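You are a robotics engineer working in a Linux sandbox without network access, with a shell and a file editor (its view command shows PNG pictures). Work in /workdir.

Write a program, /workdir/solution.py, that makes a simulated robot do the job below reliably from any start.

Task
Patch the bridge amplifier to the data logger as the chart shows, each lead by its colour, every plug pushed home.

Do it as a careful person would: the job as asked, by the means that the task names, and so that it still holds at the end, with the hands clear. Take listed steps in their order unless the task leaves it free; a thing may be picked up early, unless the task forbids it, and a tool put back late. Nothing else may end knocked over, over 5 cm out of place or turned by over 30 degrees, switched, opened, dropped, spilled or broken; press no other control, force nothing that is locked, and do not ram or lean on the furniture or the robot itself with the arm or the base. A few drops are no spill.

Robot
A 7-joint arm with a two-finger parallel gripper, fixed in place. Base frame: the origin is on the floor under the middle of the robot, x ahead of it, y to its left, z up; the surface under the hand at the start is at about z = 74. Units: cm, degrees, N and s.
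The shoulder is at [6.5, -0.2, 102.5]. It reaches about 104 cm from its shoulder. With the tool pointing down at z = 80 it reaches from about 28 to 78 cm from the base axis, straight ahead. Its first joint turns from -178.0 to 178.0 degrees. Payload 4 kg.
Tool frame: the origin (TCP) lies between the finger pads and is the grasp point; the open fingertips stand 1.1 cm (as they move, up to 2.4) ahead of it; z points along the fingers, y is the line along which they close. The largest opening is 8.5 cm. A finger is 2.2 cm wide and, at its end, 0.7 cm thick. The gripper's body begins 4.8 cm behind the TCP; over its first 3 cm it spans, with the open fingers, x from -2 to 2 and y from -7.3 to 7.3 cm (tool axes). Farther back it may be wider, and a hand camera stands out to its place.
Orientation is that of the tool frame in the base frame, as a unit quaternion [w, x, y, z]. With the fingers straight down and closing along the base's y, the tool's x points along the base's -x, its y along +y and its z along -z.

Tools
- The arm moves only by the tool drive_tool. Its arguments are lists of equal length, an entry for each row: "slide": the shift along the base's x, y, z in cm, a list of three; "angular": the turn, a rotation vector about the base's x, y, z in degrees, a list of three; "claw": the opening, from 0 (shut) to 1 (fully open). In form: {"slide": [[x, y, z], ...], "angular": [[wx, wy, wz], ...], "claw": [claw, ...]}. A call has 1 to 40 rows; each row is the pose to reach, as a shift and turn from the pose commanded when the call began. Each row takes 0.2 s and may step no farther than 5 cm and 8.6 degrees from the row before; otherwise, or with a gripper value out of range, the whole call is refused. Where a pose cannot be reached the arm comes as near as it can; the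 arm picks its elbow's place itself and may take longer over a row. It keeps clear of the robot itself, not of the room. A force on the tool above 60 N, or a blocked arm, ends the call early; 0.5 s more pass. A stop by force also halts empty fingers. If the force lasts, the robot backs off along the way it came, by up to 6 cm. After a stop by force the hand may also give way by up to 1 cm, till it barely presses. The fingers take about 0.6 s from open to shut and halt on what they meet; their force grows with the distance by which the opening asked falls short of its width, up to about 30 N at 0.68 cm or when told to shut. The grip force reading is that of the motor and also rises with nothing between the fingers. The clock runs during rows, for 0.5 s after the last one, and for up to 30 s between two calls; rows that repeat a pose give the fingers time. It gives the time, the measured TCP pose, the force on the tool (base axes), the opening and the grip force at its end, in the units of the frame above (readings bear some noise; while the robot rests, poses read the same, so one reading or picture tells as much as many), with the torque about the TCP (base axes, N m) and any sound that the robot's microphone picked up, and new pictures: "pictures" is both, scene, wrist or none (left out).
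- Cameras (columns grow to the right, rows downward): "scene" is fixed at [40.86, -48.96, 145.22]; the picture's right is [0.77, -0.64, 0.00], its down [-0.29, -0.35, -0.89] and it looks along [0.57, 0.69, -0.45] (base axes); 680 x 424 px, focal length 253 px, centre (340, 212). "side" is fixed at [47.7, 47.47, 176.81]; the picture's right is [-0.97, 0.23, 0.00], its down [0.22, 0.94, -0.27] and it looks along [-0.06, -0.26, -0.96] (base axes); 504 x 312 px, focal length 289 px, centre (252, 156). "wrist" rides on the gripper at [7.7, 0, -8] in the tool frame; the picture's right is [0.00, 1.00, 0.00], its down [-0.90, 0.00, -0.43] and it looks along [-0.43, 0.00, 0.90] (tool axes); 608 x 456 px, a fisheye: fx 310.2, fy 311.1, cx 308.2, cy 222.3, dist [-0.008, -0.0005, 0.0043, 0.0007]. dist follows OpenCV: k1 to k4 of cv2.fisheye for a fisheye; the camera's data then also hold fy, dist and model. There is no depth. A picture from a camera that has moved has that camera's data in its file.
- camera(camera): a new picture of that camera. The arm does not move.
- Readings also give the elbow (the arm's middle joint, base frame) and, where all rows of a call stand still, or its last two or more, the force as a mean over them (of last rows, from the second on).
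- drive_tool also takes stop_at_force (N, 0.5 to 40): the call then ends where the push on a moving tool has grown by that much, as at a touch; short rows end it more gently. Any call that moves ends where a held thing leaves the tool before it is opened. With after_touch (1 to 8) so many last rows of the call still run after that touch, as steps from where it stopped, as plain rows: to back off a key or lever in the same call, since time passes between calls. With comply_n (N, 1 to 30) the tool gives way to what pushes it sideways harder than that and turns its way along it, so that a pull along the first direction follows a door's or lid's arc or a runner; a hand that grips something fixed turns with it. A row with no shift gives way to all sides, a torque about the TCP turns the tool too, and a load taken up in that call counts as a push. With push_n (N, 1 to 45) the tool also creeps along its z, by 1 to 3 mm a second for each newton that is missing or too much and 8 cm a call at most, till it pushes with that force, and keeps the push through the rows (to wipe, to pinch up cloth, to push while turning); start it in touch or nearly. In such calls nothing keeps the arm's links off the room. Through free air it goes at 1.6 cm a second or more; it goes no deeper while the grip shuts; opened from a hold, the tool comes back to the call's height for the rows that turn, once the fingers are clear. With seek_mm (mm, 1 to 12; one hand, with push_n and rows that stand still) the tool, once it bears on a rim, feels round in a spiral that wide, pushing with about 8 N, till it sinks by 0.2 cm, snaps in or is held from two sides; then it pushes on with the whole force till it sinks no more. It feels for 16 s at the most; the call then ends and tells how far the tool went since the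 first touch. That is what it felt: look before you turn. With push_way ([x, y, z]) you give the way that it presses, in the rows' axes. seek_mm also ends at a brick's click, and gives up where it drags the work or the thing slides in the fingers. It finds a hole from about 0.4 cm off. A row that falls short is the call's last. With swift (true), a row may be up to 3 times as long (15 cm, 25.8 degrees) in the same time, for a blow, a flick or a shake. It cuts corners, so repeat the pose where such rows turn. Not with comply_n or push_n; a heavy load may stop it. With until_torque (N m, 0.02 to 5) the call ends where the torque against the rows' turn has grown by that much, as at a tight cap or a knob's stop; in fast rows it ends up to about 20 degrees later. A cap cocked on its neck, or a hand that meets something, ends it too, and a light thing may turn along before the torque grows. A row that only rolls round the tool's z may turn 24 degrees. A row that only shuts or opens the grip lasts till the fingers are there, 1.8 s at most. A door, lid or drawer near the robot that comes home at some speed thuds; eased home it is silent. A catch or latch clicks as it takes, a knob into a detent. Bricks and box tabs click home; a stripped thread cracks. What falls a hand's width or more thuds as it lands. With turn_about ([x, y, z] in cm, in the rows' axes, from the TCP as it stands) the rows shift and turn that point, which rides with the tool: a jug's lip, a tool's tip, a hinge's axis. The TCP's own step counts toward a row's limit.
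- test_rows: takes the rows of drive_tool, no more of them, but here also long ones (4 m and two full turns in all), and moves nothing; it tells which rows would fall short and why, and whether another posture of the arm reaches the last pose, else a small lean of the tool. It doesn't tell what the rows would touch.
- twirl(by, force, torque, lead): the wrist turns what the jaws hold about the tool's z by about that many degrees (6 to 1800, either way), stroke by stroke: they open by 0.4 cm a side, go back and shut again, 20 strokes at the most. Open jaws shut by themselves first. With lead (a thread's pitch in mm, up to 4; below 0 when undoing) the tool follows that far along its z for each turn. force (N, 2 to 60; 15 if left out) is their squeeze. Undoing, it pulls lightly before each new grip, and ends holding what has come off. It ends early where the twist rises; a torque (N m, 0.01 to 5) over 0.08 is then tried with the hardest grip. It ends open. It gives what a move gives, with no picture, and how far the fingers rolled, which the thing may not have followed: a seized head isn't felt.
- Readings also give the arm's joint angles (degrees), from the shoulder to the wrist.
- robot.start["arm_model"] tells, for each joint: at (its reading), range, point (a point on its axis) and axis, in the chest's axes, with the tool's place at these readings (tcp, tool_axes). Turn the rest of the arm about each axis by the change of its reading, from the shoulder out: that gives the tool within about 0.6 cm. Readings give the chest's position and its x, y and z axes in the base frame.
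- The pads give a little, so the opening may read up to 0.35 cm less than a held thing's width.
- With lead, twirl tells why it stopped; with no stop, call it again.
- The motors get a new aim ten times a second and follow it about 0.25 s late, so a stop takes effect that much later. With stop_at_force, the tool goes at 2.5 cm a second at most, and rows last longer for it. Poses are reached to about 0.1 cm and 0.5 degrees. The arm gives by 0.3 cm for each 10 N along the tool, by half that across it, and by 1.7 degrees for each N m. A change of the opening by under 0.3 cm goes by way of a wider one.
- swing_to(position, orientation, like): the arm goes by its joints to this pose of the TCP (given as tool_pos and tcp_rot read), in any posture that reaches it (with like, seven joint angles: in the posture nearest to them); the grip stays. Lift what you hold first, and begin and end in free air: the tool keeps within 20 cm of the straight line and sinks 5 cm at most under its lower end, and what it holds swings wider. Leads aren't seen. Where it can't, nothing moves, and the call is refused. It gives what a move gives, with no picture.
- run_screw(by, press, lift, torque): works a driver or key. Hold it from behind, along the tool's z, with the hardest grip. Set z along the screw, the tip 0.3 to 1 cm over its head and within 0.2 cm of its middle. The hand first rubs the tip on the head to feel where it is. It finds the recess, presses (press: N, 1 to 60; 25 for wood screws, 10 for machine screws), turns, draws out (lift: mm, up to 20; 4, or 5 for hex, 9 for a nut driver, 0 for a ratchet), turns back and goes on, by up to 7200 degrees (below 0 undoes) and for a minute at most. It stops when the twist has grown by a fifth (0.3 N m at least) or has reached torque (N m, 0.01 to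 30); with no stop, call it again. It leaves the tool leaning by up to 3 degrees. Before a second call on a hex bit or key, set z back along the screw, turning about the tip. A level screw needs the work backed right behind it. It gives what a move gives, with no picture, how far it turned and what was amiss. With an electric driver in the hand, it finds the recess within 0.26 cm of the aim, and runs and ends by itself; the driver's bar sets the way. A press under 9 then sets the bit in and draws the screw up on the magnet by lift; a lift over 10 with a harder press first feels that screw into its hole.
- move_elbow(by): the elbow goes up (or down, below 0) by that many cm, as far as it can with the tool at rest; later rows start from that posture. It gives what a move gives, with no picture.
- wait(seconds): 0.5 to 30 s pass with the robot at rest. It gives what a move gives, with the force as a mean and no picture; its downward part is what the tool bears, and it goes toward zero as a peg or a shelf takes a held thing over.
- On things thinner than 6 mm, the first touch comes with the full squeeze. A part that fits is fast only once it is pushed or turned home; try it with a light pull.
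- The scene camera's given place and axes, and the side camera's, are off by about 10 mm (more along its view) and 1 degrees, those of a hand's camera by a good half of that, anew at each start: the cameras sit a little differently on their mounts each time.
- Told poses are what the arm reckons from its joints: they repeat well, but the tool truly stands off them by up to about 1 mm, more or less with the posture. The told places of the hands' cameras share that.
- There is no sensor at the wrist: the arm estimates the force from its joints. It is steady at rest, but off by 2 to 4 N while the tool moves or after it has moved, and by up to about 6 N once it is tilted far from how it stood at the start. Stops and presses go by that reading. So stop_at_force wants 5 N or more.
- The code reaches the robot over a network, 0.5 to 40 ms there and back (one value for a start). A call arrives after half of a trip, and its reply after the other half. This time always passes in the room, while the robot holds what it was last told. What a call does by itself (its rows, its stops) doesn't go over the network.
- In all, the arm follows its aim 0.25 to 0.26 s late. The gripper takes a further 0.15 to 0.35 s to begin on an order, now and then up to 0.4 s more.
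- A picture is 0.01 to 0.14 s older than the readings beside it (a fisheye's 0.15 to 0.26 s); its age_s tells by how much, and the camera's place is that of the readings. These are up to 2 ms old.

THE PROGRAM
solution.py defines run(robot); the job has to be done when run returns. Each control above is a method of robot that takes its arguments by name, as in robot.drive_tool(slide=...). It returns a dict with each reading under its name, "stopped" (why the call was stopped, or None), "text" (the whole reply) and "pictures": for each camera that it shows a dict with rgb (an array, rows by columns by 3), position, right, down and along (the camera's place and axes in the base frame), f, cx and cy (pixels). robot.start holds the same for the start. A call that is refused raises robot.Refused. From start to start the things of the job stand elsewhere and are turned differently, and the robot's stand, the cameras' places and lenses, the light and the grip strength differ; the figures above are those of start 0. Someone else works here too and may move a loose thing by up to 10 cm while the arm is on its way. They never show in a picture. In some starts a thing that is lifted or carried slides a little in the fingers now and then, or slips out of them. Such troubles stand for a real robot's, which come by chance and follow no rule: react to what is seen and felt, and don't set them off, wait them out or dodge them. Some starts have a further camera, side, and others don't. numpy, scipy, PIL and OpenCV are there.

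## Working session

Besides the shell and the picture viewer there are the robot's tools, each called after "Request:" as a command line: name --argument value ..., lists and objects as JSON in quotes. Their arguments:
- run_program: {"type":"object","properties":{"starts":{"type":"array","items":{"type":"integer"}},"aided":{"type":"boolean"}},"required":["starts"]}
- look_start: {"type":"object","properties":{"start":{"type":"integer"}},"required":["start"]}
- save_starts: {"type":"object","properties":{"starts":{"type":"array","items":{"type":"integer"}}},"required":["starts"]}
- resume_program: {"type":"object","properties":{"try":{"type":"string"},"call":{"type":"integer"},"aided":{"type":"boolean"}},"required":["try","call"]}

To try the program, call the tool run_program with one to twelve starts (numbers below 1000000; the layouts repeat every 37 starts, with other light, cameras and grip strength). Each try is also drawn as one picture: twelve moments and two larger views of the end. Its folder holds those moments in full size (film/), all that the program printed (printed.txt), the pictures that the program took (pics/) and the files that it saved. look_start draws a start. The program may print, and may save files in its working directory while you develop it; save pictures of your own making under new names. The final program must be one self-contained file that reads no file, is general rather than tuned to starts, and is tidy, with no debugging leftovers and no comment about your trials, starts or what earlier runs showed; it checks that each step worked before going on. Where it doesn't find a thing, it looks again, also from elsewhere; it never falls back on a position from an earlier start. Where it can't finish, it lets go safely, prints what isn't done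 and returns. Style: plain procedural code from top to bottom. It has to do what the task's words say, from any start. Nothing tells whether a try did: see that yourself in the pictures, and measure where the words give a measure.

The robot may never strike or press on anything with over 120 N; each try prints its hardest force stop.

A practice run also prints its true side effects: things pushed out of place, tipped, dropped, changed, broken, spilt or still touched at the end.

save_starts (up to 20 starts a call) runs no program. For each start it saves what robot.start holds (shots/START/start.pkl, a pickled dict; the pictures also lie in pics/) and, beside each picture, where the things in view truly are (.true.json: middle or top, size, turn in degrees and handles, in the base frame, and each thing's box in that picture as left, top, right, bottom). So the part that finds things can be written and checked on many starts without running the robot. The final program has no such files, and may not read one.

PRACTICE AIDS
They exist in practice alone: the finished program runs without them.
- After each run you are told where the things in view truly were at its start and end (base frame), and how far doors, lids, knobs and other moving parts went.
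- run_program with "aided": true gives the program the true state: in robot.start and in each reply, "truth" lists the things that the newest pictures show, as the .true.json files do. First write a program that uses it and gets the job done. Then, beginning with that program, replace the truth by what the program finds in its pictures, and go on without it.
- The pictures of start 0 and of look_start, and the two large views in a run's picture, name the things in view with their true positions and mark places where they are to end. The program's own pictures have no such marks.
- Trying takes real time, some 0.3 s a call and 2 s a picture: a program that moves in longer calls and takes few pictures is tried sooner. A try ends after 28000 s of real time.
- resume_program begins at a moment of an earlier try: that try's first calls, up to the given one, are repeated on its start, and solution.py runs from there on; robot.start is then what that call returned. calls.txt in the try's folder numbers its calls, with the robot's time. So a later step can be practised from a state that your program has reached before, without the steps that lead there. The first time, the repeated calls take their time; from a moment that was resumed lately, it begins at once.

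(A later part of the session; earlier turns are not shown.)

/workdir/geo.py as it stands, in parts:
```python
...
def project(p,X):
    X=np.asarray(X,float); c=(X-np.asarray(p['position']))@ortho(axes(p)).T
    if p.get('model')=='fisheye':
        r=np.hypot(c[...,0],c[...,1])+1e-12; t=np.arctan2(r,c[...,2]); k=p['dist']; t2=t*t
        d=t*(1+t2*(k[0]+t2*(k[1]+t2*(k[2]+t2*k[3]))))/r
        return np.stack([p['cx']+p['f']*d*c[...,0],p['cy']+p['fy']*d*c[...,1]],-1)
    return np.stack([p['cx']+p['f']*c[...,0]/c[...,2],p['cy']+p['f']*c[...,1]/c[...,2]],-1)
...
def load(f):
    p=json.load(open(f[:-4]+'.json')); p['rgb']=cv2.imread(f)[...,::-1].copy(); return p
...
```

View /workdir/v/a.png

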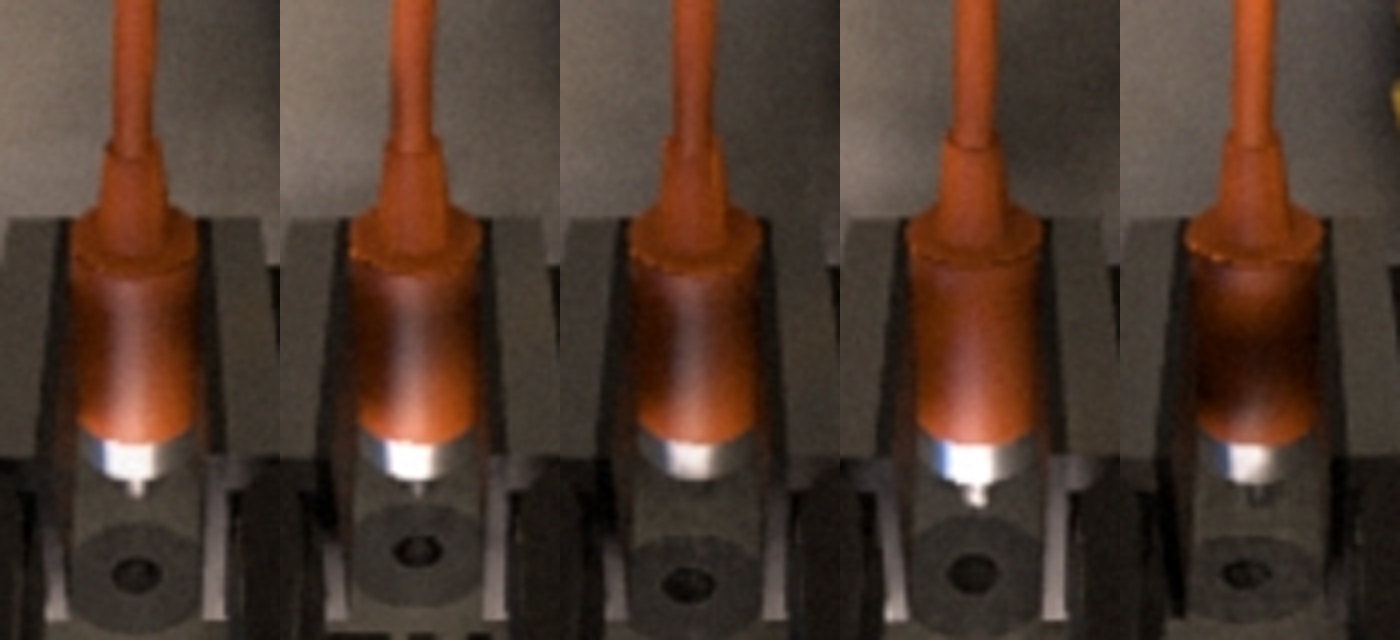

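```bash
cd /workdir; cat > find1.py <<'E'
from geo import *
import time,sys
def sample(p,img,X,border=np.nan):
    uv=project(p,X).astype('f4')
    return cv2.remap(img,uv[...,0],uv[...,1],cv2.INTER_LINEAR,borderValue=border)
def find(p):
    g=np.log(cv2.GaussianBlur(p['rgb'].astype('f4').mean(2),(0,0),1.3)+8)
    st=.5; xs=np.arange(-20,115,st); ys=np.arange(-115,115,st); X,Y=np.meshgrid(xs,ys,indexing='ij')
    rows=[(77.4,0,-1),(79.6,0,-1),(84.2,5.5,1),(86.4,5.5,1)]
    lay=[sample(p,g,np.dstack([X,Y,np.full_like(X,z)])) for z,_,_ in rows]
    best=[]; m=44
    for a in range(-90,91,3):
        n=np.array([np.cos(np.radians(a)),np.sin(np.radians(a))]); l=np.array([-n[1],n[0]])
        S=0
        def sh(im,d): 
            return cv2.warpAffine(im,np.float32([[1,0,-d[1]/st],[0,1,-d[0]/st]]),im.shape[::-1],borderValue=np.nan)
        for im,(z,b,s) in zip(lay,rows):
            c=np.minimum(s*(im-sh(im,2.3*l)),s*(im-sh(im,-2.3*l))); c=np.nan_to_num(np.clip(c,-.1,.15))
            for k in range(-3,4):
                i,j=np.round((b*n+4.59*k*l)/st).astype(int); S=S+c[m+i:c.shape[0]-m+i,m+j:c.shape[1]-m+j]
        i,j=np.unravel_index(S.argmax(),S.shape); best.append((S[i,j]/28/.15,xs[i+m],ys[j+m],a))
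    best.sort(reverse=True); return best
if __name__=='__main__':
  for s in range(37):
    t=time.time(); b=find(load(f'shots/{s}/pics/000_wrist.png'))
    o=[x for x in b if abs(x[3]-b[0][3])>15][0]
    print(s,np.round(b[0],2),'r %.1f az %.0f'%(np.hypot(*b[0][1:3]),np.degrees(np.arctan2(b[0][2],b[0][1]))),np.round(o,2),round(time.time()-t,1))
  for f in ['004','005','009']: print(find(load(f'runs/004_start0/pics/{f}_wrist.png'))[:2])
E
python3 find1.py
```

```text
0 [ 0.88 44.   40.   45.  ] r 59.5 az 42 [ 0.35 30.   30.   21.  ] 0.5
1 [ 0.95 50.   46.   45.  ] r 67.9 az 43 [ 0.4 27.  39.  21. ] 0.5
2 [ 0.8 43.5 54.  48. ] r 69.3 az 51 [ 0.3 40.5 57.5  0. ] 0.5
3 [ 0.83 45.5  50.   45.  ] r 67.6 az 48 [ 0.34 33.5  30.   81.  ] 0.5
4 [ 0.75 53.   43.5  45.  ] r 68.6 az 39 [  0.33  16.5   57.   -69.  ] 0.5
5 [ 0.8 56.5 34.  45. ] r 65.9 az 31 [ 0.41 54.   15.5  27.  ] 0.5
6 [ 0.91 42.   47.5  45.  ] r 63.4 az 49 [  0.36  48.5   29.5  -90.  ] 0.5
7 [ 0.98 43.   46.   45.  ] r 63.0 az 47 [  0.32  16.5   68.   -75.  ] 0.5
8 [ 0.76 38.5  50.5  45.  ] r 63.5 az 53 [ 0.31 33.   32.   27.  ] 0.5
9 [ 0.94 47.5  37.   45.  ] r 60.2 az 38 [ 0.35 33.   72.   69.  ] 0.5
10 [ 0.98 43.5  41.   45.  ] r 59.8 az 43 [  0.34   3.5   59.   -69.  ] 0.5
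11 [ 0.91 45.   36.   45.  ] r 57.6 az 39 [ 0.36 16.5  36.   63.  ] 0.5
12 [ 0.81 46.5  43.   45.  ] r 63.3 az 43 [  0.35  14.    32.5  -12.  ] 0.5
13 [ 0.86 47.   43.   45.  ] r 63.7 az 42 [  0.37   7.    54.5  -72.  ] 0.5
14 [ 0.96 47.   36.5  45.  ] r 59.5 az 38 [  0.42   5.    52.   -63.  ] 0.5
15 [ 0.93 45.5  42.   45.  ] r 61.9 az 43 [ 0.35 33.   35.5  24.  ] 0.5
16 [ 0.82 53.    1.5   0.  ] r 53.0 az 2 [  0.33  42.5   32.   -60.  ] 0.5
17 [ 0.86 51.5  46.   45.  ] r 69.1 az 42 [  0.27   2.5   53.   -36.  ] 0.5
18 [  0.87  54.5  -36.   -45.  ] r 65.3 az -33 [  0.39  26.5  -40.   -15.  ] 0.5
19 [ 0.88 52.5  -2.5   0.  ] r 52.6 az -3 [ 0.38 25.   32.   60.  ] 0.5
20 [ 0.86 53.   43.5  45.  ] r 68.6 az 39 [ 0.47 37.   24.    9.  ] 0.5
21 [ 0.86 54.   37.   45.  ] r 65.5 az 34 [ 0.32 31.   27.5  78.  ] 0.5
22 [ 0.79 46.   43.5  45.  ] r 63.3 az 43 [  0.35   7.5   31.5  -36.  ] 0.5
23 [ 0.97 50.5  34.   45.  ] r 60.9 az 34 [ 0.29 26.   34.5  12.  ] 0.5
24 [ 0.98 49.   32.5  45.  ] r 58.8 az 34 [ 0.46 23.   43.5  63.  ] 0.4
25 [ 0.88 50.5  39.5  45.  ] r 64.1 az 38 [ 0.41 47.5  13.5  63.  ] 0.4
26 [ 0.91 42.5  40.   45.  ] r 58.4 az 43 [ 0.39 39.   18.5  90.  ] 0.4
27 [ 0.73 50.   41.   45.  ] r 64.7 az 39 [ 0.27 66.   34.   84.  ] 0.4
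28 [ 0.96 46.   36.   45.  ] r 58.4 az 38 [ 0.34 25.5  38.   27.  ] 0.4
29 [ 0.99 46.   36.   45.  ] r 58.4 az 38 [ 0.33 42.   17.   24.  ] 0.5
30 [ 0.87 44.   44.   45.  ] r 62.2 az 45 [ 0.34 16.   37.5  69.  ] 0.5
31 [ 0.78 53.5   3.5   0.  ] r 53.6 az 4 [  0.27  30.   -24.   -63.  ] 0.5
32 [ 0.97 53.   -1.5  -3.  ] r 53.0 az -2 [ 0.42 69.5  46.5  60.  ] 0.5
33 [ 0.99 52.   35.5  45.  ] r 63.0 az 34 [ 0.29 34.5  36.   69.  ] 0.5
34 [ 0.99 54.   43.5  45.  ] r 69.3 az 39 [ 0.45 40.5  26.5  66.  ] 0.5
35 [ 0.85 40.5  47.5  45.  ] r 62.4 az 50 [ 0.27 54.   51.5  27.  ] 0.5
36 [  0.86  39.   -35.5  -45.  ] r 52.7 az -42 [  0.34  18.5  -39.5   90.  ] 0.5
[(np.float32(0.9800418), np.float64(47.5), np.float64(37.0), 45), (np.float32(0.89145756), np.float64(47.5), np.float64(37.0), 48)]
[(np.float32(0.94299215), np.float64(47.0), np.float64(37.5), 45), (np.float32(0.82980716), np.float64(47.5), np.float64(36.5), 48)]
[(np.float32(0.696264), np.float64(43.5), np.float64(40.5), 45), (np.float32(0.5551496), np.float64(47.0), np.float64(36.5), 48)]
```

```bash
cd /workdir; mkdir -p src; cat > src/a_base.py <<'E'
"""Patch the bridge amplifier to the data logger as the chart shows.

Lengths are in cm and angles in degrees. "Bench" coordinates have their origin on the bench top
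under the amplifier's middle socket: x into the panels, y to the left, z up.
"""
import cv2
import numpy as np
from scipy.optimize import least_squares, linear_sum_assignment
from scipy.spatial.transform import Rotation

# The two panels: socket pitch, and each row's set-back and height over the bench.
BENCH_Z = 74.0
PITCH = 4.59
ROWS = {"amplifier": (0.0, 3.4), "logger": (5.51, 10.21)}
SOCKETS = {(row, k): np.array([back, (3 - k) * PITCH, up])
           for row, (back, up) in ROWS.items() for k in range(7)}

X, Y, Z = np.eye(3)

# What the program has learnt of this start, and what the arm was last told.
state = {}


# ---------------------------------------------------------------- geometry

def heading(yaw, rise=0.0):
    yaw, rise = np.radians(yaw), np.radians(rise)
    return np.array([np.cos(yaw) * np.cos(rise), np.sin(yaw) * np.cos(rise), np.sin(rise)])


def wrap(angle):
    return (angle + 180.0) % 360.0 - 180.0


def hand(yaw, lean=0.0, roll=0.0):
    """Fingers down and leaning towards `yaw`, the camera behind them."""
    return (Rotation.from_euler("ZYX", [yaw, -lean, roll], degrees=True)
            * Rotation.from_euler("y", 180, degrees=True))


def bench_axes(bench):
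    return Rotation.from_euler("z", bench[3], degrees=True)


def mounted(picture, mount, bench):
    """The wrist picture's camera in bench coordinates, corrected for its mounting error."""
    u, _, v = np.linalg.svd(np.array([picture[k] for k in ("right", "down", "along")], float))
    axes = u @ v
    place = np.asarray(picture["position"]) + mount[:3] @ axes
    axes = Rotation.from_rotvec(mount[3:], degrees=True).as_matrix() @ axes
    turn = bench_axes(bench).as_matrix()
    return dict(picture, place=(place - bench[:3]) @ turn, axes=axes @ turn)


def camera_of(reply):
    return mounted(reply["pictures"]["wrist"], state["mount"], state["bench"])


def project(cam, points):
    c = (points - cam["place"]) @ cam["axes"].T
    r = np.hypot(c[..., 0], c[..., 1]) + 1e-9
    t = np.arctan2(r, c[..., 2])
    scale = t * np.polyval([*cam["dist"][::-1], 1.0], t * t) / r
    return np.stack([cam["cx"] + cam["f"] * scale * c[..., 0],
                     cam["cy"] + cam["fy"] * scale * c[..., 1]], -1)


def sample(cam, image, points, outside=np.nan):
    """The image's values at a two-dimensional array of points in space."""
    uv = project(cam, points).astype(np.float32)
    return cv2.remap(image, uv[..., 0], uv[..., 1], cv2.INTER_LINEAR, borderValue=(outside,) * 4)


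def sheet(origin, across, columns, down, rows):
    return origin + columns[None, :, None] * across + rows[:, None, None] * down


def grey(cam):
    return cam["rgb"].astype(np.float32).mean(2)


# ---------------------------------------------------------------- motion

def tool_pose(reply):
    w, x, y, z = reply["tcp_rot"]
    back = bench_axes(state["bench"]).inv()
    return (back.apply(np.array(reply["tool_pos"]) - state["bench"][:3]),
            back * Rotation.from_quat([x, y, z, w]))


def set_bench(bench):
    """Change the bench frame, carrying the commanded pose over into it."""
    old, new = state["bench"], np.array(bench, float)
    turn = bench_axes(new).inv() * bench_axes(old)
    state["place"] = turn.apply(state["place"]) + bench_axes(new).inv().apply(old[:3] - new[:3])
    state["turn"] = turn * state["turn"]
    state["bench"] = new


def leg(place=None, turn=None, claw=None, step=4.0, stay=0):
    """A straight piece of a move: where to, cm a row, and rows of rest at its end."""
    return place, turn, claw, step, stay


def drive(robot, *legs, **options):
    """Run the legs in as few calls as they fit in; a stop ends the move."""
    place, turn, claw = state["place"], state["turn"], state["claw"]
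    rows = []
    for to, to_turn, to_claw, step, stay in legs:
        shift = np.zeros(3) if to is None else np.asarray(to, float) - place
        spin = np.zeros(3) if to_turn is None else (to_turn * turn.inv()).as_rotvec(degrees=True)
        claw = claw if to_claw is None else to_claw
        count = int(np.ceil(max(np.linalg.norm(shift) / step, np.linalg.norm(spin) / 8.0, 1.0)))
        for share in [*np.arange(1, count + 1) / count, *[1.0] * stay]:
            rows.append((place + share * shift,
                         Rotation.from_rotvec(share * spin, degrees=True) * turn, claw))
        place, turn, _ = rows[-1]
    out = bench_axes(state["bench"])
    pictures = options.pop("pictures", "none")
    while True:
        count = 0
        while count < min(40, len(rows)) and (rows[count][1] * state["turn"].inv()).magnitude() < 2.8:
            count += 1
        part, rows = rows[:count], rows[count:]
        reply = robot.drive_tool(
            slide=[out.apply(p - state["place"]).tolist() for p, _, _ in part],
            angular=[out.apply((t * state["turn"].inv()).as_rotvec(degrees=True)).tolist()
                     for _, t, _ in part],
            claw=[float(c) for _, _, c in part], pictures="none" if rows else pictures, **options)
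        state["place"], state["turn"], state["claw"] = part[-1]
        state["reply"] = reply
        if reply["stopped"]:
            state["place"], state["turn"] = tool_pose(reply)
        if reply["stopped"] or not rows:
            return reply


def look(robot, *legs):
    """Move, let the arm settle, and take a wrist picture."""
    reply = drive(robot, *legs, leg(stay=1), pictures="wrist")
    if "wrist" not in reply["pictures"]:
        reply = drive(robot, leg(), pictures="wrist")
    return camera_of(reply)


def face_towards(robot, bearing):
    """Swing to a high view, in the posture that leaves the wrist free to turn either way."""
    x, y, z, w = hand(bearing, 30).as_quat()
    place = np.array([6.0, 0.0, 114.0]) + 32 * heading(bearing)
    reply = robot.swing_to(position=place.tolist(), orientation=[w, x, y, z],
                           like=[bearing - 75, 30, -115, 110, -135, -65, -40])
    state["place"], state["turn"] = tool_pose(reply)
E
cat > src/b_panel.py <<'E'


# ---------------------------------------------------------------- the panels

def search_panels(picture):
    """Rough bench frame from the regular pattern of sockets and labels, and its score (up to 1)."""
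    cam = mounted(picture, np.zeros(6), np.array([0, 0, BENCH_Z, 0]))
    light = np.log(cv2.GaussianBlur(grey(cam), (0, 0), 1.3) + 8)
    cell, margin = 0.5, 44
    xs, ys = np.arange(-40, 115, cell), np.arange(-115, 115, cell)
    bands = [(back, sign, sample(cam, light, sheet((up + above) * Z, Y, ys, X, xs)))
             for (back, up), sign in zip(ROWS.values(), (-1, 1)) for above in (0.0, 2.2)]
    best = (0.0, None)
    for yaw in range(-120, 121, 3):
        ahead, left = heading(yaw)[:2] / cell, heading(yaw + 90)[:2] / cell
        total = 0
        for back, sign, band in bands:
            beside = [cv2.warpAffine(band, np.float32([[1, 0, d[1]], [0, 1, d[0]]]), band.shape[::-1],
                                     borderValue=np.nan) for d in (left * PITCH / 2, -left * PITCH / 2)]
            mark = np.minimum(sign * (band - beside[0]), sign * (band - beside[1]))
            mark = np.nan_to_num(np.clip(mark / 0.15, -0.7, 1))
            for k in range(-3, 4):
                i, j = np.round(back * ahead + k * PITCH * left).astype(int)
                total = total + mark[margin + i:len(xs) - margin + i, margin + j:len(ys) - margin + j] / 28
        i, j = np.unravel_index(total.argmax(), total.shape)
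        if total[i, j] > best[0]:
            best = (total[i, j], np.array([xs[i + margin], ys[j + margin], BENCH_Z, yaw]))
    return best


def measure_socket(cam, socket, reach):
    """The pixel of an empty socket's middle, if it shows within `reach` of where it should."""
    cell, half = 0.05, 22
    radius = np.hypot(*np.mgrid[-half:half + 1, -half:half + 1]) * cell
    ring, panel = (0.3, 0.5) if socket[0] == "amplifier" else (0.4, 0.1)
    pattern = np.where(radius < 0.3, 0.05, np.where(radius < 0.95, ring, panel))
    pattern = cv2.GaussianBlur(pattern.astype(np.float32), (0, 0), 1.2)
    span = np.arange(-half - int(reach / cell), half + int(reach / cell) + 1) * cell
    patch = sample(cam, grey(cam), sheet(SOCKETS[socket], Y, span, Z, span), 0.0)
    fit = cv2.matchTemplate(patch, pattern, cv2.TM_CCOEFF_NORMED)
    i, j = np.unravel_index(fit.argmax(), fit.shape)
    if fit[i, j] < 0.75 or min(i, j) == 0 or max(i, j) == len(fit) - 1:
        return None
    dy, dz = [0.5 * (a - c) / (a - 2 * b + c) for a, b, c in (fit[i, j - 1:j + 2], fit[i - 1:i + 2, j])]
    return project(cam, SOCKETS[socket] + (span[j + half] + dy * cell) * Y + (span[i + half] + dz * cell) * Z)


def fit_panels(pictures, reach):
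    """Fit the bench frame and the camera's mounting to the sockets seen; their number and error."""
    seen = []
    for picture in pictures:
        cam = mounted(picture, state["mount"], state["bench"])
        found = [(SOCKETS[s], measure_socket(cam, s, reach)) for s in SOCKETS]
        found = [pair for pair in found if pair[1] is not None]
        if found:
            seen.append((picture, *map(np.array, zip(*found))))
    count = sum(len(points) for _, points, _ in seen)
    if count < 6:
        return count, np.inf

    def misfit(v):
        errors = [(project(mounted(picture, v[:6], v[6:]), points) - pixels).ravel()
                  for picture, points, pixels in seen]
        return np.concatenate([*errors, 0.5 * v[:6], [v[8] - BENCH_Z]])

    fit = least_squares(misfit, np.r_[state["mount"], state["bench"]], loss="soft_l1", f_scale=0.5)
    state["mount"] = fit.x[:6]
    set_bench(fit.x[6:])
    return count, np.median(np.abs(fit.fun))


def find_panels(robot):
    """Find the instruments and calibrate the wrist camera on them; the picture that shows the chart."""
    score, guess = search_panels(robot.start["pictures"]["wrist"])
    bearings = [np.degrees(np.arctan2(guess[1], guess[0] - 6))] if score > 0.6 else []
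    across = state["place"][:2]
    drive(robot, leg([*across * min(1, 40 / np.linalg.norm(across)), 114], claw=1))
    for bearing in bearings + [25, -30, 75, -75]:
        set_bench(np.zeros(4))
        state["mount"] = np.zeros(6)
        face_towards(robot, bearing)
        score, guess = search_panels(look(robot))
        if score < 0.6:
            continue
        set_bench(guess)
        pictures = [look(robot, leg([-7, 0, 27], hand(0, 42)))]
        score, guess = search_panels(pictures[0])
        if score < 0.6:
            continue
        set_bench(guess)
        if fit_panels(pictures, 1.8)[0] < 8 or fit_panels(pictures, 0.8)[0] < 13:
            continue
        for place, turn in (([-4, 6, 18], hand(-40, 15)), ([-4, 0, 20], hand(0, 20, 20)),
                            ([-4, -6, 18], hand(40, 15)), ([-4, 0, 14], hand(0, 5))):
            pictures.append(look(robot, leg(place, turn)))
            fit_panels(pictures, 1.2)
        count, error = fit_panels(pictures, 0.4)
        print(f"panels: {count} sightings of sockets, error {error:.2f} px")
        if count >= 40 and error < 0.5:
            return mounted(pictures[0], state["mount"], state["bench"])
    return None
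E
cat > src/dev.py <<'E'


import pickle as _pk, time as _tm
_LOG = []
def _short(r):
    p, t = tool_pose(r); F = bench_axes(state['bench']).inv().apply(r.get('mean force', r['wrist_force']))
    e = (t * Rotation.from_euler('y', 180, degrees=True).inv()).as_euler('ZYX', degrees=True)
    extra = [s[:60] for s in r['text'].split('\n') if s.split(':')[0] not in ('time_s','tool_pos','tcp_rot','wrist_force','wrist_torque','grip_width','finger_force','joint angles','elbow','chest position','chest axes','mean force',"joints allow a turn about the tool's z of")]
    return 't %.1f pos %.2f %.2f %.2f ang %.1f %.1f %.1f F %.1f %.1f %.1f w %.2f g %.0f q57 %.0f %.0f %s' % (r['time_s'], *p, e[0], -e[1], e[2], *F, r['grip_width'], r['finger_force'], r['joint angles'][4], r['joint angles'][6], extra or '')
class _Spy:
    def __init__(s, robot): s.r = robot; s.start = robot.start; s.Refused = robot.Refused; s.n = 0
    def __getattr__(s, name):
        f = getattr(s.r, name)
        def g(**kw):
            t = _tm.time(); r = f(**kw); s.n += 1
            if 'tool_pos' in r:
                print('  #%d %s %s%.1fs' % (s.n, name[:5], 'P ' if r.get('pictures') else '', _tm.time() - t), _short(r), flush=True)
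                d = {k: v for k, v in r.items()}
                d['n'] = s.n; d['state'] = {k: v for k, v in state.items() if k != 'reply'}; d['kw'] = kw
                with open('log.pkl', 'ab') as o: _pk.dump(d, o)
            return r
        return g
_run = run
def run(robot):
    try: _run(_Spy(robot))
    finally: _pk.dump({k: v for k, v in state.items() if k != 'reply'}, open('state.pkl', 'wb'))
E
cat > src/x_collect.py <<'E'


def run(robot):
    state.update(bench=np.zeros(4), mount=np.zeros(6), claw=1.0)
    state["place"], state["turn"] = tool_pose(robot.start)
    cam = find_panels(robot)
    print(state['bench'].round(2), state['mount'].round(2))
    for y in (-18, 0, 18):
        look(robot, leg([-7, y, 19], hand(0, -5), claw=0.35))
E
cat src/a_base.py src/b_panel.py src/x_collect.py src/dev.py > solution.py
```

```text
(no output)
```

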